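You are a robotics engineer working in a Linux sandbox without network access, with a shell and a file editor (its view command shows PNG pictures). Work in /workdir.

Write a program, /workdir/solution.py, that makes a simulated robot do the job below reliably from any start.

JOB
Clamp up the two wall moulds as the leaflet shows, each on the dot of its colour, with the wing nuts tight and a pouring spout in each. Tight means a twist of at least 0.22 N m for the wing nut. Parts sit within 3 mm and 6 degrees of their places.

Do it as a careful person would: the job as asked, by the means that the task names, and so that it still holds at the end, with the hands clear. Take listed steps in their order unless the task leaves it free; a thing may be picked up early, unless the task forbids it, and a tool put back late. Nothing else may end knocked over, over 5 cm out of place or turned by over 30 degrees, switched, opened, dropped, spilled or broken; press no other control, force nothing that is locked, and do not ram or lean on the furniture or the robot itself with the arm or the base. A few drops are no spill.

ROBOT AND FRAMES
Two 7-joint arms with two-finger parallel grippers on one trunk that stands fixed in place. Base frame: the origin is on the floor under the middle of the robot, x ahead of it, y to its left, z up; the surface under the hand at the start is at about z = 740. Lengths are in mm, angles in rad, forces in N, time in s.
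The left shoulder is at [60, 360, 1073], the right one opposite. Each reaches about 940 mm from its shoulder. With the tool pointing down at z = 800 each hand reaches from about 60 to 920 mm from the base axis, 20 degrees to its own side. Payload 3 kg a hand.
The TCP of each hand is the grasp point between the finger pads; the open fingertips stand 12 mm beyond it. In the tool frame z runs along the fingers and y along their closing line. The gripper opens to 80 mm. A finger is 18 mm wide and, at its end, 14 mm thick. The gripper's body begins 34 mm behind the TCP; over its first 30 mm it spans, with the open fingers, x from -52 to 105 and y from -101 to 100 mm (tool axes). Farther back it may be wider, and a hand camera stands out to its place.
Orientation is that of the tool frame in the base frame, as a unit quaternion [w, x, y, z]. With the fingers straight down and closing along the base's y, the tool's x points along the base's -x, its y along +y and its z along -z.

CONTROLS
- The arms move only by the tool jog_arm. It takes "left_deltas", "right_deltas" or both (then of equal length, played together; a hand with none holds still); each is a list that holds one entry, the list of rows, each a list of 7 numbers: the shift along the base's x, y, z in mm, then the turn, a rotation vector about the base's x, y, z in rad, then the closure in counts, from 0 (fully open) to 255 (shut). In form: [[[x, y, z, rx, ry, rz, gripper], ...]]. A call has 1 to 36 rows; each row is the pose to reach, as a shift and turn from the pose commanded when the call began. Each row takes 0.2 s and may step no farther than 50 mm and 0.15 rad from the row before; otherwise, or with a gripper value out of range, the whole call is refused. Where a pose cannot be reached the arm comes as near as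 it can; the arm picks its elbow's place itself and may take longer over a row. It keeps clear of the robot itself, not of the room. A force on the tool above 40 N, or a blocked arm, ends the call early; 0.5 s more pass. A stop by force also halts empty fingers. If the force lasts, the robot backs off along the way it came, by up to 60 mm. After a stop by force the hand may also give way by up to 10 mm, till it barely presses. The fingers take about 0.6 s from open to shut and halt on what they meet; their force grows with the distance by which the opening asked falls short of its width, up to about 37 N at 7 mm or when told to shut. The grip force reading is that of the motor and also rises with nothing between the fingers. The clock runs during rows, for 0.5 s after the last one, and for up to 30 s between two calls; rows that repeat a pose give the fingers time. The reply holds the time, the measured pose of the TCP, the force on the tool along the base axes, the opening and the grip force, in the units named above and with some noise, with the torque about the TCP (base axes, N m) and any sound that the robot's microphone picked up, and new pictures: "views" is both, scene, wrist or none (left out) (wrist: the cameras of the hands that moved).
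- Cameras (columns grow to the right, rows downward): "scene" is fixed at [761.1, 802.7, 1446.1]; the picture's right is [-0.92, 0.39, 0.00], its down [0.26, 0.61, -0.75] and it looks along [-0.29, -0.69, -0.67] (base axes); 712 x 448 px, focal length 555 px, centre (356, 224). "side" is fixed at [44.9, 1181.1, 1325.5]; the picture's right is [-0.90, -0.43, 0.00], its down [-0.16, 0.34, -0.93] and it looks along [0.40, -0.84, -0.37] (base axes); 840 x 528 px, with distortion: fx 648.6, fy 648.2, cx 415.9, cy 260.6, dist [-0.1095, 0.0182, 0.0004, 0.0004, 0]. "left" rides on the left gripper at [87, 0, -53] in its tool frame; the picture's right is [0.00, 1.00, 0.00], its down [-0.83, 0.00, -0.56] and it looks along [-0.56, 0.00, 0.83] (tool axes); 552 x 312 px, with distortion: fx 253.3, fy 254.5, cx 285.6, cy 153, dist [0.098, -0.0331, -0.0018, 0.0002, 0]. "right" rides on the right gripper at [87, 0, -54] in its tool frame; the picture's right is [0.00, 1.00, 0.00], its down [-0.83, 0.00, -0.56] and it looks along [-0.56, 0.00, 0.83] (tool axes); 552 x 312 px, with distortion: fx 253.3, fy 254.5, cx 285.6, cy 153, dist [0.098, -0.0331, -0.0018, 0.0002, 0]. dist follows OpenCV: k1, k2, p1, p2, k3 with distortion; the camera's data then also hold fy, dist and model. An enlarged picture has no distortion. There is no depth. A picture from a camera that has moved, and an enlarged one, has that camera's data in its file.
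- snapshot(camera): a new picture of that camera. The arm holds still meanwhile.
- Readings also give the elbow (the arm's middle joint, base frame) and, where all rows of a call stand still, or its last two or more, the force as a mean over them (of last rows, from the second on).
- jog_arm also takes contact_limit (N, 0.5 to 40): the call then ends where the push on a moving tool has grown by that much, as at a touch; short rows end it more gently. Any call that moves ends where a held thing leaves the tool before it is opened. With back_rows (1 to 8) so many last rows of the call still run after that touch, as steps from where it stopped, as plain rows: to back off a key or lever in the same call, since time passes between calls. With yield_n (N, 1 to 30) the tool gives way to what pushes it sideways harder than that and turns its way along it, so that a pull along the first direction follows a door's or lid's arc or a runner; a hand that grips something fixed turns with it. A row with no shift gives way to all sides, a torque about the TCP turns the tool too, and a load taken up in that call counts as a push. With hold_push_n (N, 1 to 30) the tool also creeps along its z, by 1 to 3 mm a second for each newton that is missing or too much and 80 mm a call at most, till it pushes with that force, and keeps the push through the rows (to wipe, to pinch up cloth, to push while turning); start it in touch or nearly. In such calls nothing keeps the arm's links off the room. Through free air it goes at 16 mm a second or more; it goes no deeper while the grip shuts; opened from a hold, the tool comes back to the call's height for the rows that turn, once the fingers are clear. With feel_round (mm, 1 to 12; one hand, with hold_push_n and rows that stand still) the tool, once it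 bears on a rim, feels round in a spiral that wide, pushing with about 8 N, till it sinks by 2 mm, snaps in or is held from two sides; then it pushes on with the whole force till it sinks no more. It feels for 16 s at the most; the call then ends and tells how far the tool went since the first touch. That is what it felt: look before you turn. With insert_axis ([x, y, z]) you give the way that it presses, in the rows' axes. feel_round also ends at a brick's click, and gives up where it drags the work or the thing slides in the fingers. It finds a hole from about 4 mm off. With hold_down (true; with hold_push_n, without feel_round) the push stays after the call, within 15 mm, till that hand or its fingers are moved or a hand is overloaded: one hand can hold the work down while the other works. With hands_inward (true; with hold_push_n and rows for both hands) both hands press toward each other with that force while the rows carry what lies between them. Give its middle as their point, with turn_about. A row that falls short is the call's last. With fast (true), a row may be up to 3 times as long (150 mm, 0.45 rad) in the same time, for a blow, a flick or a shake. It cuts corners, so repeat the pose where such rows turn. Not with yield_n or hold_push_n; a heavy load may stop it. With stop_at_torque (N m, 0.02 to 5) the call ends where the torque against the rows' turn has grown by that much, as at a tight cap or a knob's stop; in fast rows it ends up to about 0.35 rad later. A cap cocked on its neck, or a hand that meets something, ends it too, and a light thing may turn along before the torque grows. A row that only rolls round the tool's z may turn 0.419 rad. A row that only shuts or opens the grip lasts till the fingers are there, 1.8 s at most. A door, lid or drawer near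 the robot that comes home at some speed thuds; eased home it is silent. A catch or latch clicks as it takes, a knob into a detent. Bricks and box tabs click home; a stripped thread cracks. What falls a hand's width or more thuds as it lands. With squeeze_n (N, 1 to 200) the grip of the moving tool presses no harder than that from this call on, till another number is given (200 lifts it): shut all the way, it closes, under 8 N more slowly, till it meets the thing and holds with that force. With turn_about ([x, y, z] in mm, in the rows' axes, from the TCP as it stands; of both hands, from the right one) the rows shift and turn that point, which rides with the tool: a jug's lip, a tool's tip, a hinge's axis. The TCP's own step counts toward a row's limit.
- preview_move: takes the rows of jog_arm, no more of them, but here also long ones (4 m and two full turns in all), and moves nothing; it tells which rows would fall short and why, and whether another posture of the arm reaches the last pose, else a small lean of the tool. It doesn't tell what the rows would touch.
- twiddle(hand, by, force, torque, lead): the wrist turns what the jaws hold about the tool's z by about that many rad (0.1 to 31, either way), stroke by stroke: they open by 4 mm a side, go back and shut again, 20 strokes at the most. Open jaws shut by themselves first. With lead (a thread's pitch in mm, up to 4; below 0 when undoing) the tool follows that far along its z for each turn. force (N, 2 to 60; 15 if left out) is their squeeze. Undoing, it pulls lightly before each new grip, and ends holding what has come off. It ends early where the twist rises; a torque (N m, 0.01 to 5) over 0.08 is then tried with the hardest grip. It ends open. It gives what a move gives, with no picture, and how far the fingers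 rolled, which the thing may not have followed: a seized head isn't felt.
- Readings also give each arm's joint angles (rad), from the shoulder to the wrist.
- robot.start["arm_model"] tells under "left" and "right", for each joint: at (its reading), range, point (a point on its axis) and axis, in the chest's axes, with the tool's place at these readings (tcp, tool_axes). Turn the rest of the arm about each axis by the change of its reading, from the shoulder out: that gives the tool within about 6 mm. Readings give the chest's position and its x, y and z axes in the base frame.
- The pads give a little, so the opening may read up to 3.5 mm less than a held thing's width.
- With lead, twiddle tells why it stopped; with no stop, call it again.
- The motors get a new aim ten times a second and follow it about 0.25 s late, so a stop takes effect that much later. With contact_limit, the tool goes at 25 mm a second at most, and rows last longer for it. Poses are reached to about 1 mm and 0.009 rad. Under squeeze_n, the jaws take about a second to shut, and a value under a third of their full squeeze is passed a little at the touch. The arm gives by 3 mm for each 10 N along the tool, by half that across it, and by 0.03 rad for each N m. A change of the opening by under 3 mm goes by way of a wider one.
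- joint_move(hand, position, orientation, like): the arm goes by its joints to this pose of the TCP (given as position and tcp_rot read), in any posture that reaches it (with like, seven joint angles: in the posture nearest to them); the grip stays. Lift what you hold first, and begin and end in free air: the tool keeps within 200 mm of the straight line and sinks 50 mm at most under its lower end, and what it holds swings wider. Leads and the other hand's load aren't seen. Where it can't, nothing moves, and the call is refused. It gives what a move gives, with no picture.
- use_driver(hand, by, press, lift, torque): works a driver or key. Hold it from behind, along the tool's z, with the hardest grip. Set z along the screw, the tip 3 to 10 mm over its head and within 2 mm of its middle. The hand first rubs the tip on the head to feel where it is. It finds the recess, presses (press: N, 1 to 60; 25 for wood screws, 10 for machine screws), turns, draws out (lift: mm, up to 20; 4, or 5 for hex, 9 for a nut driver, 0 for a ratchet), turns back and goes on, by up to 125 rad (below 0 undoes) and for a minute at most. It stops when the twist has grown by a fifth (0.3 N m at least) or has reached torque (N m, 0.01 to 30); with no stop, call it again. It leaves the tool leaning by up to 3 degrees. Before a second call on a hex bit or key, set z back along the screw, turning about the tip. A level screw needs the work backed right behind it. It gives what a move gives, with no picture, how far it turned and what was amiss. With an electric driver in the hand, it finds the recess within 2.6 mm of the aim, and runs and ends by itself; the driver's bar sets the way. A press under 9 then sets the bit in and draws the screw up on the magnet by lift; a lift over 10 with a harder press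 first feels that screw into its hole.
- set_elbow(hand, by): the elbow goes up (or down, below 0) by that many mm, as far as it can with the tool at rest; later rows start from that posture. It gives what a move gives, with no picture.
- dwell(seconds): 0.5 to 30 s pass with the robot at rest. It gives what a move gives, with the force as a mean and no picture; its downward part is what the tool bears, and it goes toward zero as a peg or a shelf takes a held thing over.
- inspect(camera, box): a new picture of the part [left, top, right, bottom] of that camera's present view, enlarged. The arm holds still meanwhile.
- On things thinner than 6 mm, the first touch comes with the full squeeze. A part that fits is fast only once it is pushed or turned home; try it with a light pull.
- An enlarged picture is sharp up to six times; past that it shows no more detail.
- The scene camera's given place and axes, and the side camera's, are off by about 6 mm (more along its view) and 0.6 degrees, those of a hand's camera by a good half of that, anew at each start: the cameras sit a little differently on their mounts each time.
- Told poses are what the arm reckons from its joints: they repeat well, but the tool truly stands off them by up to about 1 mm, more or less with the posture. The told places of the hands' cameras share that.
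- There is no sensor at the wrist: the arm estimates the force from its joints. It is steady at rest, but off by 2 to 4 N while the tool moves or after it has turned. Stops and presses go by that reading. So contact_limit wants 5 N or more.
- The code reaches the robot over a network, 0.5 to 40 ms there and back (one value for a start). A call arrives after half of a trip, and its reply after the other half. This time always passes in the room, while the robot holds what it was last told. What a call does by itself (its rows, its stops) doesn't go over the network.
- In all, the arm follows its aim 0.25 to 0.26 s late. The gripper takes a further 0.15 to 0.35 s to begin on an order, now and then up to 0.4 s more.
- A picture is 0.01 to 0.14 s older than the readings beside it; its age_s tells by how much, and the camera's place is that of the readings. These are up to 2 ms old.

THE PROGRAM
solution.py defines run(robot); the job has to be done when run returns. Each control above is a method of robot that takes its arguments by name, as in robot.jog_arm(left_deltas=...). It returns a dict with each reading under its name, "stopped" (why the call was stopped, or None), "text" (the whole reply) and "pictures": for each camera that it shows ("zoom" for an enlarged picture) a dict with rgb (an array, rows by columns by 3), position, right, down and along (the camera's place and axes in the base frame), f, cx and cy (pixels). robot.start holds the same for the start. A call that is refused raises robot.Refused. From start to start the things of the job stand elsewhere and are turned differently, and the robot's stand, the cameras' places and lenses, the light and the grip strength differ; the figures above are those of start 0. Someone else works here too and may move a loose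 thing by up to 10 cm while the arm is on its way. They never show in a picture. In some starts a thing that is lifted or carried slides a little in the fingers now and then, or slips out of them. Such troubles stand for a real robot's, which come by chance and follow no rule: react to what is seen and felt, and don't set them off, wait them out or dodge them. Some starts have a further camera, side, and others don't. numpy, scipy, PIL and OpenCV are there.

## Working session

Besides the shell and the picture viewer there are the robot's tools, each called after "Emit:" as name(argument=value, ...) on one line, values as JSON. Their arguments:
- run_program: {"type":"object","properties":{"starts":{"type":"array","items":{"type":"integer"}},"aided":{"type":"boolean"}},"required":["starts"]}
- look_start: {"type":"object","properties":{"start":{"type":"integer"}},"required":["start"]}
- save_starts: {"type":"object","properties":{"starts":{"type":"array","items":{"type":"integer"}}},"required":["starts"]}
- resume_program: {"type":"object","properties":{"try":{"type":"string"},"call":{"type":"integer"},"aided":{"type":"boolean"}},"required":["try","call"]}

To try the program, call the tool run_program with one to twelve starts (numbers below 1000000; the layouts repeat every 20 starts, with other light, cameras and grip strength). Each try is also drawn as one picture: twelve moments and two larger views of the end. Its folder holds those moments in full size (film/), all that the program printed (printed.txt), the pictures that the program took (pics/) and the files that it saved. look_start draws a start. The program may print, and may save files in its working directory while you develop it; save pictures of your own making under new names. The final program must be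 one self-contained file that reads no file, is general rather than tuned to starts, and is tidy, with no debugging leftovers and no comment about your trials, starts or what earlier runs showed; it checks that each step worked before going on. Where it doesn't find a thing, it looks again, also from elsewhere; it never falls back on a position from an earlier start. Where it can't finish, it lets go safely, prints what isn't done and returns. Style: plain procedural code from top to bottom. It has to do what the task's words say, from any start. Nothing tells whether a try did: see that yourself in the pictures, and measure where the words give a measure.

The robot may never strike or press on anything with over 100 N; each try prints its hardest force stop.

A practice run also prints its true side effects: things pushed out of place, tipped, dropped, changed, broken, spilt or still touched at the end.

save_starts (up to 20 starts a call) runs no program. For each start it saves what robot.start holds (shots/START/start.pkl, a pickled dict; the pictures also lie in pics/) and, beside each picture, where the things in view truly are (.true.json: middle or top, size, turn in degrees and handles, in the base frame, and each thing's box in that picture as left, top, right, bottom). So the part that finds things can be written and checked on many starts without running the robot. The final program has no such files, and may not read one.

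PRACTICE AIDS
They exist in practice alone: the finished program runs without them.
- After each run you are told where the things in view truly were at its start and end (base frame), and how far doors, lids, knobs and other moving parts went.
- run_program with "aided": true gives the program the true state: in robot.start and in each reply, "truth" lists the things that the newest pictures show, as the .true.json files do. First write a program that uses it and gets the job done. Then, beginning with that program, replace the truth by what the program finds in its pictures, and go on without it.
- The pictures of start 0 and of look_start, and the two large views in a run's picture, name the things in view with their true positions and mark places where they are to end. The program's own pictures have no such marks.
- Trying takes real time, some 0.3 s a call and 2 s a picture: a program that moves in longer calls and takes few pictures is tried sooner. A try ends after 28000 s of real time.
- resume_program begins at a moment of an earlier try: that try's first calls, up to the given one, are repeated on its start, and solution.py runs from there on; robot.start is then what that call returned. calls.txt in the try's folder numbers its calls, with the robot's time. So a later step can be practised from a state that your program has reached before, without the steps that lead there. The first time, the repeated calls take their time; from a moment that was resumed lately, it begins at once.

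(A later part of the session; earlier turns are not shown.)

```bash
cd /workdir; wc src/*.py; cat tools/build.sh; cat tools/ed.py
```

```text
   90   262  2019 src/a_head.py
  142   782  6263 src/b_arm.py
   68   398  3349 src/c_shape.py
  115   749  5437 src/d_parts.py
  199  1293 10296 src/e_vision.py
  145   859  6840 src/f_room.py
  111   788  6275 src/g_look.py
  219  1552 12060 src/h_find.py
  143  1106  8107 src/i_plan.py
  234  1316 10505 src/j_hands.py
  114   685  5400 src/k_nuts.py
  155   742  6432 src/z_run.py
 1735 10532 82983 total
cd /workdir; cat src/*.py exp/dev3.py exp/e9.py > solution.py; python -m pyflakes solution.py 2>/dev/null | head; python -c "import solution"
def sub(f,a,b):
    f='/workdir/'+f; s=open(f).read(); assert s.count(a)==1,(f,a,s.count(a)); open(f,'w').write(s.replace(a,b))
def redef(f,name,text):
    import re
    f='/workdir/'+f; s=open(f).read(); i=s.index(f'def {name}('); m=re.search(r'\n\n\n(?=\S)',s[i:]); j=i+m.start()+1 if m else len(s)
    open(f,'w').write(s[:i]+text.lstrip('\n')+s[j+(2 if not text else 0):])
```

```bash
cd /workdir; cat src/a_head.py src/b_arm.py src/c_shape.py src/d_parts.py
```

```text
"""Clamp up two wall moulds: keyed halves, holed halves, bar, wing nuts, pouring spouts.

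Lengths are in mm and angles in rad. A pose is a 4 x 4 matrix in the base frame.
"""
import itertools

import cv2
import numpy as np
from scipy.spatial import ConvexHull
from scipy.spatial.transform import Rotation

HANDS = ("left", "right")
SIDE = {"left": 1, "right": -1}
UP = np.array([0.0, 0.0, 1.0])
TABLE = 740.0
AREA_LOW, AREA_HIGH = np.array([200, -640]), np.array([1160, 720])

state = {}


class Trouble(Exception):
    """A step did not work; it may be tried again."""


# ---------------------------------------------------------------- poses

def shift(x=0.0, y=0.0, z=0.0):
    pose = np.eye(4)
    pose[:3, 3] = x, y, z
    return pose


def turn(x=0.0, y=0.0, z=0.0):
    pose = np.eye(4)
    pose[:3, :3] = Rotation.from_rotvec([x, y, z]).as_matrix()
    return pose


def inv(pose):
    return np.linalg.inv(pose)


def apply(pose, points):
    return np.asarray(points, float) @ pose[:3, :3].T + pose[:3, 3]


def apply_all(poses, points):
    return points @ poses[:, :3, :3].transpose(0, 2, 1) + poses[:, None, :3, 3]


def rotvec(pose):
    return Rotation.from_matrix(pose[:3, :3]).as_rotvec()


def norm(vectors):
    return np.sqrt(np.einsum("...i,...i", vectors, vectors))


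def unit(vectors):
    return vectors / np.maximum(norm(vectors), 1e-9)[..., None]


def yaw_of(pose):
    return np.arctan2(pose[1, 0], pose[0, 0])


def tilt_of(pose):
    return np.arccos(np.clip(pose[2, 2], -1, 1))


def wrap(angle, period=2 * np.pi):
    return (angle + period / 2) % period - period / 2


def nudge(pose, step):
    """The pose after a small shift and turn in its own axes."""
    return pose @ shift(*step[:3]) @ turn(*step[3:])


def grid(xs, ys, zs):
    return np.stack(np.meshgrid(xs, ys, zs, indexing="ij"), -1).astype(float)


def circle(count, whole=2 * np.pi):
    return np.arange(count) * whole / count


DOWN = turn(y=np.pi)
MOUNT = shift(86.6, 0, -53.3) @ turn(y=-0.597) @ turn(z=np.pi / 2)


# ---------------------------------------------------------------- arms

def call(name, **arguments):
    reply = getattr(state["robot"], name)(**arguments)
    if "left_position" in reply:
        state["reading"] = reply
    return reply


def reading(hand, name):
    return np.array(state["reading"][f"{hand}_{name}"], float)


def tool_pose(hand):
    pose = shift(*reading(hand, "position"))
    pose[:3, :3] = Rotation.from_quat(np.roll(reading(hand, "tcp_rot"), -1)).as_matrix()
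    return pose


def arm_model(start, hand):
    """Joint axes and tool pose of an arm in the base frame."""
    told = start["arm_model"][hand]
    chest = shift(*start["chest position"])
    chest[:3, :3] = np.transpose(start["chest axes"])
    tool = shift(*told["tcp"])
    tool[:3, :3] = np.transpose(told["tool_axes"])
    limits = np.array(told["range"]) + [0.15, -0.15]
    limits[3, 0] = 0.74  # short of the stretched elbow, where the arm loses its way
    limits[5, 0] = 0.25  # short of the stretched wrist
    return {"at": np.array(told["at"]), "limits": limits, "tool": chest @ tool,
            "points": apply(chest, told["point"]), "axes": unit(np.array(told["axis"]) @ chest[:3, :3].T)}


def forward(hand, joints):
    """Tool poses, joint axes and points on them, for rows of joint angles."""
    arm = state["arms"][hand]
    motion = np.tile(np.eye(4), (len(joints), 1, 1))
    step = motion.copy()
    axes, points = [], []
    for axis, point, angle in zip(arm["axes"], arm["points"], (joints - arm["at"]).T):
        axes.append(motion[:, :3, :3] @ axis)
        points.append(motion[:, :3, :3] @ point + motion[:, :3, 3])
        step[:, :3, :3] = Rotation.from_rotvec(np.outer(angle, axis)).as_matrix()
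        step[:, :3, 3] = point - step[:, :3, :3] @ point
        motion = motion @ step
    return motion @ arm["tool"], np.stack(axes, 1), np.stack(points, 1)


def solve_arm(hand, poses):
    """Elbow-up joint angles for tool poses, and which of the poses are in safe reach."""
    arm = state["arms"][hand]
    poses = np.reshape(poses, (-1, 4, 4))
    low, high = arm["limits"].T
    free = [0, 1, 3, 4, 5]
    joints = np.tile([0, 0.5, 0, 1.8, 0, 1.0, 0], (len(poses), 1))
    for _ in range(16):
        tool, axes, points = forward(hand, joints)
        miss = np.hstack([poses[:, :3, 3] - tool[:, :3, 3], 300 * (poses[:, :3, 2] - tool[:, :3, 2])])
        rates = np.concatenate([np.cross(axes, tool[:, None, :3, 3] - points),
                                300 * np.cross(axes, tool[:, None, :3, 2])], 2)[:, free]
        step = np.linalg.solve(rates @ rates.transpose(0, 2, 1) + 25 * np.eye(5), rates @ miss[..., None])[..., 0]
        joints[:, free] += step / np.maximum(1, np.abs(step).max(1, keepdims=True) / 0.4)
        joints = np.clip(joints, low, high)
    have, want = tool[:, :3, 0], poses[:, :3, 0]
    roll = np.arctan2((np.cross(have, want) * axes[:, 6]).sum(1), (have * want).sum(1))
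    middle = (low[6] + high[6]) / 2
    joints[:, 6] = middle + wrap(roll - middle)
    return joints, (norm(miss) < 0.5) & (joints[:, 6] > low[6]) & (joints[:, 6] < high[6])


def in_reach(hand, pose):
    return bool(solve_arm(hand, pose)[1].all())


def roll_sign(hand):
    """+1 where the last joint counts a roll about the tool's z as positive."""
    arm = state["arms"][hand]
    return np.sign(arm["axes"][6] @ arm["tool"][:3, 2])


def between(hand, start, end, fractions):
    """Poses on the straight way from start to end, rolling the way that the wrist allows."""
    first, last = solve_arm(hand, [start, end])[0][:, 6]
    roll = roll_sign(hand) * (last - first)
    rest = rotvec(end @ turn(z=-roll) @ inv(start))
    poses = []
    for part in fractions:
        pose = turn(*rest * part) @ start @ turn(z=roll * part)
        pose[:3, 3] = start[:3, 3] + part * (end[:3, 3] - start[:3, 3])
        poses.append(pose)
    return poses


def send(hand, poses, gaps=None, free=False, **options):
    """One jog through the poses. The pose last ordered is kept up to date from where the tool lands in free air."""
    start = state["aim"][hand]
    gaps = gaps or [state["gap"][hand]] * len(poses)
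    rows = [[*(pose[:3, 3] - start[:3, 3]).tolist(), *rotvec(pose @ inv(start)).tolist(),
             float(np.clip(255 * (1 - gap / 80), 0, 255))] for pose, gap in zip(poses, gaps)]
    reply = call("jog_arm", **{f"{hand}_deltas": [rows]}, **options)
    state["gap"][hand] = gaps[-1]
    off = inv(poses[-1]) @ tool_pose(hand)
    if reply["stopped"] or "hold_push_n" in options or "yield_n" in options:
        state["aim"][hand], state["landings"][hand] = tool_pose(hand), 0
    elif free:
        state["landings"][hand] = min(state["landings"][hand] + 1, 5)
        state["aim"][hand] = nudge(poses[-1], np.r_[off[:3, 3], rotvec(off)] / state["landings"][hand])
    else:
        state["aim"][hand] = poses[-1]
    return reply


def move(hand, *targets, stride=40.0, free=True, **options):
    """Straight moves through the targets, easing in and out, at most stride mm a row."""
    poses = [state["aim"][hand]]
    for target in targets:
        rough = between(hand, poses[-1], target, np.linspace(0, 1, 9))
        angle = 8 * max(norm(rotvec(b @ inv(a))) for a, b in zip(rough, rough[1:]))
        count = int(1.3 * max(norm(target[:3, 3] - poses[-1][:3, 3]) / stride, angle / 0.13)) + 1
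        even = np.arange(1, count + 1) / count
        poses += between(hand, poses[-1], target, even - 0.3 * np.sin(2 * np.pi * even) / (2 * np.pi))
    poses = poses[1:] + poses[-1:]
    while poses:
        start = state["aim"][hand]
        count = next((k for k, pose in enumerate(poses[:36]) if norm(rotvec(pose @ inv(start))) > 2.4), 36)
        reply = send(hand, poses[:count], free=free and len(poses) <= count, **options)
        if reply["stopped"]:
            break
        poses = poses[count:]
    return reply


def lift_elbow(hand):
    """Brings the elbow back up where it has crept to the side, toward the wall or the other arm."""
    if abs(reading(hand, "joint angles")[2]) > 0.25:
        call("set_elbow", hand=hand, by=120)
        state["aim"][hand], state["landings"][hand] = tool_pose(hand), 0


def grip(hand, gap, **options):
    return send(hand, [state["aim"][hand]], [gap], **options)

# ---------------------------------------------------------------- shapes

def box(x0, x1, y0, y1, z0, z1):
    return np.array(list(itertools.product((x0, x1), (y0, y1), (z0, z1))), float)


def ring(radius, z, x=0.0, y=0.0, sides=24):
    angles = circle(sides)
    return np.column_stack([x + radius * np.cos(angles), y + radius * np.sin(angles), np.full(sides, z)])


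def turned(profile, x=0.0, y=0.0, sides=24):
    """Corners of a round body, from pairs of radius and height."""
    return np.vstack([ring(radius, z, x, y, sides) for radius, z in profile])


def make_shape(bodies, marks=(), spacing=2.0, spin=1.0):
    """A thing made of convex bodies and of outlines on its faces, with points along all its edges."""
    solids, edges = [], []
    for corners in bodies:
        hull = ConvexHull(corners)
        middle = corners.mean(0)
        solids.append({"planes": np.unique(hull.equations.round(5), axis=0), "corners": corners,
                       "middle": middle, "radius": norm(corners - middle).max()})
        for face, neighbours in enumerate(hull.neighbors):
            for other in neighbours[neighbours > face]:
                one, two = hull.equations[face, :3], hull.equations[other, :3]
                if one @ two < 0.9999:
                    a, b = corners[np.intersect1d(hull.simplices[face], hull.simplices[other])]
                    edges.append((a, b, one, two, one @ two < 0.88))
    for outline, facing in marks:
        edges += [(a, b, facing, facing, True) for a, b in zip(outline, np.roll(outline, -1, 0))]
    rows = []
    for a, b, one, two, sharp in edges:
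        count = int(norm(b - a) / spacing + 0.93)
        rows += [(a + (b - a) * (k + 0.5) / count, unit(b - a), one, two, sharp) for k in range(count)]
    shape = dict(zip(("points", "ways", "one", "two", "sharp"), map(np.array, zip(*rows))))
    return {**shape, "solids": solids, "corners": np.vstack(bodies), "freedom": np.array([1, 1, 1, 1, 1, spin])}


def joined(pieces):
    """One shape from pairs of shape and pose."""
    whole = {"sharp": np.concatenate([shape["sharp"] for shape, _ in pieces]), "freedom": np.ones(6)}
    for key in ("points", "corners"):
        whole[key] = np.vstack([apply(pose, shape[key]) for shape, pose in pieces])
    for key in ("ways", "one", "two"):
        whole[key] = np.vstack([shape[key] @ pose[:3, :3].T for shape, pose in pieces])
    whole["solids"] = [{"planes": solid["planes"] @ inv(pose), "corners": apply(pose, solid["corners"]),
                        "middle": apply(pose, solid["middle"]), "radius": solid["radius"]}
                       for shape, pose in pieces for solid in shape["solids"]]
    return whole


def skin(bodies, spacing):
    """Points all over the surfaces of convex bodies."""
    points = list(bodies)
    for corners in bodies:
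        for face in corners[ConvexHull(corners).simplices]:
            count = int(2 * norm(face - np.roll(face, 1, 0)).max() / spacing) + 1
            shares = [(a, b, count - a - b) for a in range(count + 1) for b in range(count + 1 - a)]
            points.append(np.array(shares) @ face / count)
    points = np.vstack(points)
    return points[np.unique((points / spacing).round(), axis=0, return_index=True)[1]]


def skin_of(shape, spacing):
    return skin([solid["corners"] for solid in shape["solids"]], spacing)

STUDS = (-116.0, 0.0, 116.0)
DOTS = {"pink": -58.0, "blue": 58.0}
KEYS = ((33.2, -18.15), (-33.2, 18.15))
PLATE_TOP, STUD_TOP, HALF_HEIGHT, BAR_HEIGHT, BOARD_HEIGHT = 14.0, 72.0, 18.0, 12.0, 11.0
BAR_TOP = PLATE_TOP + 2 * HALF_HEIGHT + BAR_HEIGHT


def plate_shape():
    bodies = [np.vstack([box(-145, 145, -45, 45, 0, 13), box(-144, 144, -44, 44, 1, PLATE_TOP)])]
    bodies += [turned([(2.95, PLATE_TOP), (2.95, 71), (2, STUD_TOP)], x, 0, 16) for x in STUDS]
    for dot, (x, y), a, b in itertools.product(DOTS.values(), ((30, 31), (46, 16)), (-1, 1), (-1, 1)):
        bodies.append(turned([(2.9, PLATE_TOP), (2.9, 18.7), (1.57, 21)], dot + a * x, b * y, 14))
    return make_shape(bodies, [(ring(12.95, PLATE_TOP, x), UP) for x in DOTS.values()], 3.0)


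def keyed_shape(mirror):
    keys = [turned([(4.05, HALF_HEIGHT), (2.85, 23)], mirror * x, y) for x, y in KEYS]
    cavity = [(-25.2, -17.1), (25.2, -17.1), (25.2, 17.1), (20.5, 17.1), (-17, -7.2), (-25.2, -7.2)]
    outline = np.array([[mirror * x, y, HALF_HEIGHT] for x, y in cavity])
    return make_shape([box(-42.5, 42.5, -27.5, 27.5, 0, HALF_HEIGHT), *keys], [(outline, UP)])


def bore(radius, height, x=0.0):
    return [(ring(radius, height, x), UP), (ring(radius, 0, x), -UP)]


def holed_shape(mirror):
    sockets = [(ring(4.6, 0, mirror * x, y), -UP) for x, y in KEYS]
    return make_shape([box(-42.5, 42.5, -27.5, 27.5, 0, HALF_HEIGHT)], bore(5.23, HALF_HEIGHT) + sockets)


def nut_shape():
    wing = [(5.5, 3.2), (10.85, 3.2), (17.95, 12.9), (16.7, 20), (11, 20), (5.5, 10.3)]
    wings = [np.array([[a * x, y, z] for x, z in wing for y in (-1.7, 1.7)]) for a in (-1, 1)]
    return make_shape([turned([(8, 0), (8, 11)]), *wings], bore(3.27, 11), 1.0)


def leaflet_shape():
    section = [(0, 0), (0, 3), (139.5, 265), (143, 263), (4, 0)]
    return make_shape([np.array([[x, y, z] for y, z in section for x in (-210, 210)], float)], spacing=5.0)


SHAPES = {
    "plate": plate_shape(),
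    "pink keyed half": keyed_shape(1),
    "blue keyed half": keyed_shape(-1),
    "pink holed half": holed_shape(1),
    "blue holed half": holed_shape(-1),
    "bar": make_shape([box(-135, 135, -25, 25, 0, BAR_HEIGHT)],
                      [mark for x in STUDS for mark in bore(3.6, BAR_HEIGHT, x)]
                      + [mark for x in DOTS.values() for mark in bore(5.6, BAR_HEIGHT, x)], 3.0),
    "nut": nut_shape(),
    "spout": make_shape([turned([(3.75, 0), (4.4, 1.3), (4.4, 20)]), turned([(9, 20), (15, 32), (15, 46)])],
                        [(ring(13.66, 46), UP)], 1.5, spin=1e-3),
    "board": make_shape([box(-330, 330, -150, 150, 0, BOARD_HEIGHT), box(-310, -180, -135, -85, BOARD_HEIGHT, 37),
                         box(-90, -80, -100, -30, BOARD_HEIGHT, 23), box(80, 90, -100, -30, BOARD_HEIGHT, 23)],
                        [(ring(5.5, 37, x, -110), UP) for x in (-280, -210)], 5.0),
    "leaflet": leaflet_shape(),
    "finger": make_shape([box(-9.7, 9.7, -0.5, 14.5, -7, 12.4),
                          np.vstack([box(-10, 10, 7, 16, -8, -6), box(-11, 11, 10, 27, -35, -26)])]),
}
HAND_BODIES = [np.vstack([box(-21, 21, -103, 103, -45, -32), box(-33, 33, -103, 103, -110, -80)]),
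               box(-54, -25, -28, 28, -85, -42),
               np.array([[x, y, z] for x, z in ((98, -47), (112, -70), (86, -85), (70, -61)) for y in (-15, 15)], float),
               np.array([[x, y, z] for x, z in ((80, -66), (80, -80), (25, -88), (25, -100)) for y in (-6, 6)], float),
               turned([(47, -108), (92, -112), (92, -140), (60, -260)], sides=12)]

BODY_SKIN = np.vstack([skin(HAND_BODIES[:-1], 12), skin(HAND_BODIES[-1:], 30)])
FINGER_SKIN = skin_of(SHAPES["finger"], 4)

# The steps of the leaflet: each part with its place on the plate. The middle nut holds the bar level for the others.
PLACES = {
    **{f"{colour} keyed half": shift(x, 0, PLATE_TOP) for colour, x in DOTS.items()},
    **{f"{colour} holed half": shift(x, 0, PLATE_TOP + HALF_HEIGHT) for colour, x in DOTS.items()},
    "bar": shift(z=BAR_TOP - BAR_HEIGHT),
    **{f"nut {k + 1}": shift(x, 0, STUD_TOP - 4) for k, x in enumerate(sorted(STUDS, key=abs))},
    **{f"spout {k + 1}": shift(x, 0, BAR_TOP - 20) for k, x in enumerate(DOTS.values())},
}
# The ways in which a part can lie on a level surface, the upright one first.
ATTITUDES = {
    "half": [turn(y=angle) for angle in (0, np.pi, np.pi / 2, -np.pi / 2)],
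    "bar": [turn()],
    "plate": [turn()],
    "nut": [turn(x=angle) for angle in (0, np.pi / 2, 2.18, np.pi)] + [turn(x=1.6) @ turn(z=z) for z in (-0.36, 0.36)],
    "spout": [turn(x=angle) for angle in (0, 1.22, np.pi)],
}


def kind_of(name):
    return next(kind for kind in ("plate", "half", "bar", "nut", "spout", "board", "leaflet") if kind in name)


def is_small(name):
    return kind_of(name) in ("nut", "spout")


def named(word):
    return [name for name in PLACES if word in name]


def shape_of(name):
    return next(shape for kind, shape in SHAPES.items() if kind in name)


def resting(name, attitude, place):
    """The pose of a part that lies in this attitude with its middle over a place of a level surface."""
    corners = apply(attitude, shape_of(name)["corners"])
    low, high = corners.min(0), corners.max(0)
    return shift(*place) @ shift(*-(low + high)[:2] / 2, -low[2]) @ attitude


def middle_of(name, pose):
    corners = shape_of(name)["corners"]
    return apply(pose, (corners.min(0) + corners.max(0)) / 2)
```

```bash
cd /workdir; cat src/e_vision.py src/f_room.py src/g_look.py
```

```text
# ---------------------------------------------------------------- pictures

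def slopes_of(rgb, blur=0.9):
    """How brightness and colour change to the right and downward."""
    mix = np.array([[1 / 3, 1 / 3, 1 / 3], [1, -1, 0], [0.5, 0.5, -1]], np.float32)
    tones = cv2.GaussianBlur(rgb.astype(np.float32) @ mix.T / 130, (0, 0), blur)
    return [cv2.Sobel(tones, -1, *order, scale=1 / 8) for order in ((1, 0), (0, 1))]


def make_view(hand, picture):
    """A picture with its camera and with the fingers that stand near it."""
    camera = shift(*picture["position"])
    camera[:3, :3] = Rotation.from_matrix(np.column_stack([picture[k] for k in ("right", "down", "along")])).as_matrix()
    return {"hand": hand, "rgb": picture["rgb"], "slopes": slopes_of(picture["rgb"]), "tool": camera @ inv(MOUNT),
            "f": picture["f"], "centre": np.array([picture["cx"], picture["cy"]]) - 0.5,
            "near": fingers_at(camera @ inv(MOUNT), reading(hand, "opening"))}


def coarse(view, point, grain):
    """The view shrunk till a pixel covers grain mm at the point."""
    scale = min(1.0, float(norm(point - camera_of(view)[:3, 3]) / view["f"] / grain))
    rgb = cv2.resize(view["rgb"], None, fx=scale, fy=scale, interpolation=cv2.INTER_AREA)
    return {**view, "rgb": rgb, "slopes": slopes_of(rgb), "f": scale * view["f"],
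            "centre": scale * (view["centre"] + 0.5) - 0.5}


def camera_of(view):
    return view["tool"] @ state["mount"][view["hand"]]


def project(view, points, camera=None):
    seen = apply(inv(camera_of(view) if camera is None else camera), points)
    return view["centre"] + view["f"] * seen[..., :2] / np.maximum(seen[..., 2:], 1)


def back_project(view, pixels, height):
    """Where the rays through the pixels meet the level at that height."""
    camera = camera_of(view)
    flat = (np.asarray(pixels, float) - view["centre"]) / view["f"]
    rays = flat @ camera[:3, :2].T + camera[:3, 2]
    return camera[:3, 3] + rays * (height - camera[2, 3]) / rays[..., 2:]


def inside(view, pixels, border=2):
    return ((pixels > border) & (pixels < np.array(view["rgb"].shape[1::-1]) - 1 - border)).all(-1)


def sample(image, pixels):
    """Values of the image at a grid (rows by columns by 2) of pixels."""
    return cv2.remap(image, pixels.astype(np.float32), None, cv2.INTER_LINEAR, borderMode=cv2.BORDER_REPLICATE)


def hidden(points, eye, things):
    """Which points have one of the things (pairs of shape and pose) between them and the eye."""
    result = np.zeros(len(points), bool)
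    for shape, pose in things:
        own = apply(inv(pose), points)
        rays = unit(apply(inv(pose), eye) - own)
        for solid in shape["solids"]:
            off = solid["middle"] - own
            near = np.flatnonzero(((off ** 2).sum(1) - (off * rays).sum(1) ** 2 < solid["radius"] ** 2) & ~result)
            if len(near):
                depth = own[near] @ solid["planes"][:, :3].T + solid["planes"][:, 3] + 0.03
                rate = rays[near] @ solid["planes"][:, :3].T
                meet = -depth / np.where(np.abs(rate) < 1e-9, 1e-9, rate)
                result[near] = np.where(rate < 0, meet, 0).max(1) < np.where(rate >= 0, meet, np.inf).min(1)
    return result


def fingers_at(tool, opening):
    return [(SHAPES["finger"], tool @ turn(z=angle) @ shift(y=opening / 2)) for angle in (0, np.pi)]


def seen_edges(view, shape, pose, others=()):
    """Numbers of the shape's edge points that the view shows."""
    eye = camera_of(view)[:3, 3]
    rays = unit(apply(inv(pose), eye) - shape["points"])
    one, two = (rays * shape["one"]).sum(1), (rays * shape["two"]).sum(1)
    points = apply(pose, shape["points"])
    facing = np.where(shape["sharp"], np.maximum(one, two) > 0.08, one * two < 0)
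    chosen = np.flatnonzero(facing & inside(view, project(view, points), 4))
    return chosen[~hidden(points[chosen], eye, [(shape, pose), *view["near"], *others])]


def edge_pixels(view, points, ways):
    """Pixels of edge points, and the directions across the edges there."""
    pixels = project(view, points)
    along = unit(project(view, points + 0.1 * ways) - pixels)
    return pixels, along[..., ::-1] * [-1, 1]


def edge_strength(view, pixels, across):
    """How strongly the picture changes across, and not along, the edges at a grid of pixels."""
    right, down = (sample(slope, pixels) for slope in view["slopes"])
    x, y = across[..., :1].astype(np.float32), across[..., 1:].astype(np.float32)
    return norm(right * x + down * y) - 0.7 * norm(down * x - right * y)


def match_edges(view, shape, pose, chosen, reach):
    """For chosen edge points, the nearest clear edge of the picture within reach mm."""
    points = apply(pose, shape["points"][chosen])
    pixels, across = edge_pixels(view, points, shape["ways"][chosen] @ pose[:3, :3].T)
    scale = view["f"] / np.median(norm(points - camera_of(view)[:3, 3]))
    span = int(np.clip(reach * scale, 3, 45))
    steps = np.arange(-span - 1, span + 2)
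    strength = edge_strength(view, pixels[:, None] + steps[:, None] * across[:, None], across[:, None])
    before, here, after = strength[:, :-2], strength[:, 1:-1], strength[:, 2:]
    worth = np.where((here >= before) & (here > after) & (here > 0.008), here / (np.abs(here) + 0.04), 0)
    best = np.arange(len(chosen)), (worth * np.exp(-1.2 * (steps[1:-1] / span) ** 2)).argmax(1)
    bend = np.minimum(before[best] - 2 * here[best] + after[best], -1e-6)
    offset = steps[1:-1][best[1]] + np.clip((before[best] - after[best]) / (2 * bend), -0.5, 0.5)
    return {"view": view, "points": shape["points"][chosen], "pixels": pixels + offset[:, None] * across,
            "across": across, "worth": worth[best], "span": span, "scale": scale}


def match_views(shape, pose, views, others, reach):
    shown = [(view, seen_edges(view, shape, pose, others)) for view in views]
    return [match_edges(view, shape, pose, chosen, reach) for view, chosen in shown if len(chosen) > 12]


def misses(match, pose, camera=None):
    """How many pixels each edge point lies off its match."""
    return ((project(match["view"], apply(pose, match["points"]), camera) - match["pixels"]) * match["across"]).sum(1)


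def hits_of(match, pose):
    """Which edge points lie on their matches, but for a small shift of the whole picture."""
    miss, clear = misses(match, pose), match["worth"] > 0.2
    miss -= match["across"] @ np.linalg.lstsq(match["across"] * clear[:, None], miss * clear, rcond=None)[0]
    return (np.abs(miss) < 0.5 + 0.12 * match["scale"]) & clear


def adjust(residuals, matches, start, leeway):
    """Robust least squares over numbers that are expected within their leeway of zero."""
    worth = np.concatenate([match["worth"] for match in matches])
    soft = np.concatenate([np.full(len(match["worth"]), match["span"] / 4) for match in matches])
    values = start.copy()
    for _ in range(3):
        miss = residuals(values)
        rates = np.column_stack([(residuals(values + step) - miss) / 1e-4 for step in 1e-4 * np.eye(len(values))])
        weighted = rates.T * (0.3 * worth / (1 + (miss / soft) ** 2) ** 2 / soft ** 2)
        values -= np.linalg.solve(weighted @ rates + np.diag(leeway ** -2.0), weighted @ miss + values / leeway ** 2)
    return values


def fit(shape, guess, views, others=(), reaches=(4, 2, 1, 0.5), leeway=(10, 10, 10, 0.3, 0.3, 0.3)):
    """The pose near the guess at which the shape's edges lie on those of the views, and which of them do."""
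    step, matches = np.zeros(6), []
    for reach in reaches:
        matches = match_views(shape, nudge(guess, step), views, others, reach)
        if not matches:
            return guess, np.zeros(1, bool)
        step = adjust(lambda values: np.concatenate([misses(match, nudge(guess, values)) for match in matches]),
                      matches, step, leeway * shape["freedom"])
    pose = nudge(guess, step)
    return pose, np.concatenate([hits_of(match, pose) for match in matches])


def merit(found):
    """Edge points of a fit that the pictures bear out, less those that they do not."""
    return (found[1] - 0.4).sum()


def edge_scores(view, shape, poses, others):
    """How well the picture bears out the shape's edges at each of some poses that lie close together."""
    chosen = seen_edges(view, shape, poses[len(poses) // 2], others)
    chosen = chosen[::len(chosen) // 160 + 1]
    if len(chosen) < 12:
        return np.zeros(len(poses))
    ways = shape["ways"][chosen] @ poses[:, :3, :3].transpose(0, 2, 1)
    pixels, across = edge_pixels(view, apply_all(poses, shape["points"][chosen]), ways)
    strength = np.maximum(edge_strength(view, pixels, across), 0) * inside(view, pixels)
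    return (strength / (strength + 0.04)).mean(1)


def best_fit(shape, groups, views, others=(), spread=15.0, grain=1.0, **options):
    """The best fit from the likeliest guesses of each group, each shifted on the level by up to spread mm."""
    def rough_views(size):
        return [coarse(view, groups[0][0][:3, 3], size) for view in views]

    def likeliest(poses):
        scores = sum(edge_scores(view, shape, poses, others) for view in rough)
        return poses[scores.argmax()], scores.max()

    steps = np.linspace(-spread, spread, 2 * int(spread / 1.5 / grain) + 1)
    shifts = np.array([shift(*offset) for offset in grid(steps, steps, 0).reshape(-1, 3)])
    rough = rough_views(grain)
    starts = [pose for guesses in groups for pose, _ in
              sorted((likeliest(shifts @ guess) for guess in guesses), key=lambda entry: -entry[1])[:2]]
    middle, chance = shape["corners"].mean(0), np.random.default_rng(0)
    radius = norm(shape["corners"] - middle).max()
    for size in np.geomspace(grain, 0.35, 5):
        rough = rough_views(size)
        steps = chance.normal(0, 0.7 * size, (100, 6)) * shape["freedom"] / np.repeat([1, radius], 3)
        jolts = np.array([nudge(shift(*middle), step) @ shift(*-middle) for step in (np.zeros(6), *steps)])
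        ranked = sorted((likeliest(start @ jolts) for start in starts), key=lambda entry: -entry[1])
        starts = [pose for pose, _ in ranked[:max(3, 2 * len(ranked) // 3)]]
    return max((fit(shape, start, views, others, (1.5 * grain, grain, 1, 0.6), **options) for start in starts), key=merit)


# ---------------------------------------------------------------- room to move

MARGIN_COSTS = {1: 3.0, 2: 1.0, 4: 0.3, 6: 0.0}
BODY_MARGIN = 10
CRUISE = TABLE + 95
PARK = {hand: shift(400, 450 * SIDE[hand], 1020) @ DOWN for hand in HANDS}


def things(names):
    """Shapes and poses of those of the named things whose poses are known."""
    return [(shape_of(name), state["poses"][name]) for name in names if name in state["poses"]]


def all_but(*names):
    return things(name for name in state["poses"] if name not in names)


def loose():
    """The parts that are known to lie about."""
    return [name for name in PLACES if name in state["poses"] and name not in state["placed"]]


def height_map(standing):
    """The height of the table and of the things that stand on it, for each square mm."""
    heights = np.full(AREA_HIGH - AREA_LOW, TABLE, np.float32)
    for shape, pose in standing:
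        for solid in shape["solids"]:
            corners = apply(pose, solid["corners"])[:, :2]
            low, high = np.clip([np.floor(corners.min(0)), np.ceil(corners.max(0))], AREA_LOW, AREA_HIGH).astype(int)
            planes = solid["planes"] @ inv(pose)
            rising = planes[:, 2] >= 0
            cuts = -(grid(*map(np.arange, low, high), 0)[:, :, 0] @ planes[:, :3].T + planes[:, 3])
            cuts /= planes[:, 2] + np.where(rising, 1e-9, -1e-9)
            top, bottom = cuts[..., rising].min(-1), cuts[..., ~rising].max(-1)
            window = heights[tuple(map(slice, low - AREA_LOW, high - AREA_LOW))]
            window[...] = np.where(top > bottom, np.maximum(window, top), window)
    return heights


def widened(heights, margin):
    steps = np.arange(-margin, margin + 1)
    return cv2.dilate(heights, (np.hypot(steps, steps[:, None]) < margin + 0.5).astype(np.uint8))


def height_at(heights, points):
    cells = np.clip((points[..., :2] - AREA_LOW + 0.5).astype(int), 0, AREA_HIGH - AREA_LOW - 1)
    return heights[cells[..., 0], cells[..., 1]]


def headroom(heights, points):
    """How far the lowest of the points is above what lies under it."""
    return (points[..., 2] - height_at(heights, points)).min(-1)


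def on_table(points, border=0.0):
    """Which points are over the part of the table round the board where the work is done."""
    own = apply(inv(state["poses"]["board"]), points)
    return (np.abs(own[..., :2]) < [580 - border, 400 - border]).all(-1)


def obstacles(*but, more=()):
    """Height maps of all but the named things, widened by each of the margins."""
    heights = height_map([*all_but(*but), *more])
    return {margin: widened(heights, margin) for margin in (0, *MARGIN_COSTS, BODY_MARGIN)}


def levelled(name, pose):
    """The pose tipped about the thing's middle into the nearest way in which it can lie on level ground."""
    up = max((pose[:3, :3] @ attitude[2, :3] for attitude in ATTITUDES[kind_of(name)]), key=lambda up: up[2])
    middle = shift(*middle_of(name, pose))
    return middle @ turn(*unit(np.cross(up, UP)) * np.arccos(min(up[2], 1))) @ inv(middle) @ pose


def settled(name, pose):
    """A measured pose, rid of the small errors that would have the part hover over the ground or sink into it."""
    ground, points = cv2.erode(height_map(things(["board"])), np.ones((5, 5))), skin_of(shape_of(name), 4)
    if abs(headroom(ground, apply(pose, points))) > 3.5:
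        return pose
    if norm(apply(levelled(name, pose), points) - apply(pose, points)).max() < (3.5 if is_small(name) else 1.6):
        pose = levelled(name, pose)
    return shift(z=-headroom(ground, apply(pose, points))) @ pose


def way_out(tools):
    """The direction along the pads that is nearest to straight up."""
    return unit(UP - tools[..., 2, 1, None] * tools[..., :3, 1])


def finger_skins(gaps):
    one = FINGER_SKIN + np.reshape(gaps, (-1, 1, 1)) * [0, 0.5, 0]
    return np.concatenate([one, one * [1, -1, 1]], 1)


def rate(tools, widths, maps):
    """What it costs each hand to stand at tool poses round things so wide (inf: no way), and the openings to use."""
    cramped, gaps = np.full(len(tools), np.inf), widths + 2.0
    clear = np.flatnonzero((tools[:, 2, 2] < -0.35) & (np.abs(tools[:, 2, 1]) < 0.5))
    body = apply_all(tools[clear], BODY_SKIN)
    clear = clear[(headroom(maps[BODY_MARGIN], body) > 3) & on_table(body[:, ::7]).all(1)]
    for margin, cost in MARGIN_COSTS.items():
        fingers = apply_all(tools[clear], finger_skins(widths[clear] + 2 * margin))
        fingers = np.hstack([fingers, fingers + 12 * way_out(tools[clear])[:, None]])
        clear = clear[headroom(maps[margin], fingers) > -0.5]
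        cramped[clear], gaps[clear] = cost, widths[clear] + 2 * margin
    costs, clear = np.full((2, len(tools)), np.inf), np.flatnonzero(np.isfinite(cramped))
    for cost, hand in zip(costs, HANDS if len(clear) else ()):
        joints, reached = solve_arm(hand, np.vstack([tools[clear], shift(z=90) @ tools[clear]]))
        across = -SIDE[hand] * apply_all(tools[clear], BODY_SKIN[::7])[..., 1]
        able = reached.reshape(2, -1).all(0) & (across.max(1) < 320)
        strain = 2 * np.maximum(0, 1.1 - joints[:len(clear), 3]) + (across.mean(1) + 600) / 2000
        cost[clear[able]] = (cramped[clear] + strain + np.arccos(-tools[clear, 2, 2].clip(-1, 1)))[able]
    return costs, gaps


def load_of(hand, tool):
    """Shape and pose of what the hand holds, if anything, with the tool at this pose."""
    return [(shape_of(name), tool @ seat) for holder, (name, seat, _) in state["held"].items() if holder == hand]


def cruise_room(hand, tools):
    """How far the hand and its load are above the height that is safe for free moves, at each tool pose."""
    load = [apply(pose, skin_of(shape, 12)) for shape, pose in load_of(hand, np.eye(4))]
    points = np.vstack([BODY_SKIN, *finger_skins([0, 40, 80])[:, ::3], *load])
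    heights = np.maximum(cv2.dilate(height_map(all_but()), np.ones((27, 27))) + 10, CRUISE)
    return headroom(heights, apply_all(np.array(tools), points))


def parked(hand):
    return norm((state["aim"][hand] - PARK[hand])[:3, 3]) < 20


def travel(hand, target):
    """Takes the hand to the target over the top of all that stands on the table, with the other hand parked."""
    other = HANDS[hand == "left"]
    if target is not PARK[hand] and not parked(other):
        travel(other, PARK[other])
    lift_elbow(hand)
    start = state["aim"][hand]
    way = np.array(between(hand, start, target, np.linspace(0, 1, 40)))
    level = (way[:, 2, 3] - cruise_room(hand, way)).max()
    corners = [shift(z=level - pose[2, 3]) @ pose for pose in (start, target) if pose[2, 3] < level - 1]
    if move(hand, *corners, target)["stopped"] or norm((tool_pose(hand) - target)[:3, 3]) > 5:
        raise Trouble(f"the {hand} hand was stopped on its way ({state['reading']['stopped']})")

def picture(hand, points, margin=6):
    """A view of the hand's camera, enlarged to the part that holds the points."""
    lens = state["lens"][hand]
    size = np.array(lens["rgb"].shape[1::-1], float)
    seen = apply(inv(tool_pose(hand) @ state["mount"][hand]), points)
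    rays = np.clip(seen / np.maximum(seen[:, 2:], 1), [-1.3, -1.3, 1], [1.3, 1.3, 1])
    matrix = np.array([[lens["f"], 0, lens["cx"]], [0, lens.get("fy", lens["f"]), lens["cy"]], [0, 0, 1]])
    pixels = cv2.projectPoints(rays, np.zeros(3), np.zeros(3), matrix, lens.get("dist"))[0][:, 0]
    low, high = np.clip(pixels.min(0) - margin, 0, size), np.clip(pixels.max(0) + margin, 0, size)
    extent = size * np.clip(((high - low) / size).max(), 1 / 6, 1)
    corner = np.clip((low + high - extent) / 2, 0, size - extent)
    reply = call("inspect", camera=hand, box=[int(round(value)) for value in (*corner, *(corner + extent))])
    return make_view(hand, reply["pictures"]["zoom"])


def look(hand, point, distance, half, yaw=0.0, lean=0.0, side=0.0):
    """A view of what lies within half (x, y, z) of the point, from as near to the asked direction as the arm gets."""
    eye = turn(z=yaw) @ turn(x=side) @ turn(y=0.5 - lean) @ DOWN @ shift(*-MOUNT[:3, 3])
    eye = eye @ shift(*distance * np.array([np.sin(0.5), 0, -np.cos(0.5)]))
    hinge = unit(np.cross(UP, state["arms"][hand]["points"][0] - point))
    tools = np.array([shift(*point) @ turn(*hinge * tip) @ eye for tip in np.arange(0, 1.0, 0.08)])
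    joints, reached = solve_arm(hand, tools)
    usable = np.flatnonzero(reached & (joints[:, 3] > 0.9) & (cruise_room(hand, tools) > 0))
    if not len(usable):
        return []
    travel(hand, tools[usable[0]])
    return [picture(hand, point + box(-1, 1, -1, 1, -1, 1) * half)]


def look_twice(point, distance, half):
    hand = looker(point)
    return [view for side in (0.3, -0.3) for view in look(hand, point, distance, half, lean=0.35, side=side * SIDE[hand])]


def looker(point):
    """The free hand that is best placed to look at the point."""
    return min(HANDS, key=lambda hand: 1000 * (hand in state["held"]) + 120 * parked(hand) - SIDE[hand] * point[1])


def calibrate(hand):
    """Finds how the hand's camera truly sits on it, from views of the plate from all sides."""
    shape, guess, side = SHAPES["plate"], state["poses"]["plate"], SIDE[hand]
    near = np.sign(guess[1, 0]) * side
    views = []
    for x, distance, yaw, lean, aside in ((60, 200, 1.4, 0.4, 0), (90, 190, 0, 0.5, -0.3), (0, 320, 0, 0.3, 0),
                                          (30, 190, 0, 0.3, 0.3), (50, 200, -1.6, 0.4, 0), (40, 300, -2.9, 0, 0),
                                          (70, 200, -2.9, 0.2, 0)):
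        views += look(hand, apply(guess, [near * x, 0, 25]), distance, (70, 70, 20), side * yaw, lean, side * aside)
    if len(views) < 5:
        raise Trouble(f"the {hand} hand could not look at the plate from enough sides")

    def residuals(values):
        return np.concatenate([misses(match, nudge(guess, values[:6]), match["view"]["tool"] @ nudge(MOUNT, values[6:]))
                               for match in matches])

    starts = [shift(z=z) @ guess @ turn(z=yaw) for z in (-12, 0, 12) for yaw in np.linspace(-0.06, 0.06, 5)]
    fits = [best_fit(shape, [starts], [view], spread=22, grain=1.4) for view in views]
    good = 0.8 * max(hits.mean() for _, hits in fits)
    matches = [{**match, "span": 40} for view, (pose, hits) in zip(views, fits) if hits.mean() > good
               for match in match_views(shape, pose, [view], (), 1)]
    steps = np.zeros(12)
    for reach in (3, 2, 1.5, 1, 0.7, 0.5):
        if len(matches) < 2:
            break
        steps = adjust(residuals, matches, steps, np.repeat([100, 1, 30, 0.05], 3))
        state["mount"][hand] = nudge(MOUNT, steps[6:])
        matches = match_views(shape, nudge(guess, steps[:6]), views, (), reach)
    if not accept("plate", [fit(shape, nudge(guess, steps[:6]), views, reaches=(0.5,))], 0.42):
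        state["mount"][hand] = MOUNT
        raise Trouble(f"the {hand} camera's views of the plate do not agree")
    state["calibrated"].add(hand)


def assembly():
    return joined([(SHAPES["plate"], np.eye(4)), *((shape_of(name), pose) for name, pose in state["placed"].items())])


def accept(name, fits, least):
    """Notes the best of the fits as the thing's pose if a large enough share of its edges is seen."""
    good = [found for found in fits if found[1].mean() > least]
    if good:
        pose = max(good, key=merit)[0]
        state["poses"][name] = settled(name, pose) if name in PLACES else pose
    if good and name == "plate":
        state["poses"].update({part: state["poses"]["plate"] @ pose for part, pose in state["placed"].items()})
    return bool(good)


def sight_plate(hand, tool, place, half):
    """Measures the plate round a place on it from two sides, with the hand turned as it will be at the tool pose."""
    whole, plate = assembly(), state["poses"]["plate"]
    wanted = np.abs(whole["points"][:, 0] - place[0, 3]) < half
    steps = np.arange(-135, 136, 45)
    tools = np.array([shift(*offset) @ tool for offset in grid(steps, steps, 0).reshape(-1, 3)])
    tools[:, 2, 3] += np.maximum(70, -cruise_room(hand, tools))
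    tools = tools[solve_arm(hand, tools)[1]]
    lens, scores, views = state["lens"][hand], [], []
    for pose in tools:
        view = {**lens, "hand": hand, "tool": pose, "centre": np.array([lens["cx"], lens["cy"]]),
                "near": fingers_at(pose, reading(hand, "opening")) + load_of(hand, pose)}
        scores.append(wanted[seen_edges(view, whole, plate)].sum() / norm((camera_of(view) - plate @ place)[:3, 3]))
    first = tools[np.argmax(scores)]
    second = tools[np.argmax(scores * (norm(tools[:, :3, 3] - first[:3, 3]) > 85))]
    for pose in sorted((first, second), key=lambda pose: norm((pose - state["aim"][hand])[:3, 3])):
        travel(hand, pose)
        views.append(picture(hand, apply(plate, whole["points"][wanted])))
        views[-1]["near"] += load_of(hand, views[-1]["tool"])
    if not accept("plate", [best_fit(whole, [[plate]], views, spread=4.5)], 0.35):
        find_plate(look_twice(plate[:3, 3], 400, (180, 260, 0)))
        raise Trouble("the plate is no longer where it was")
```

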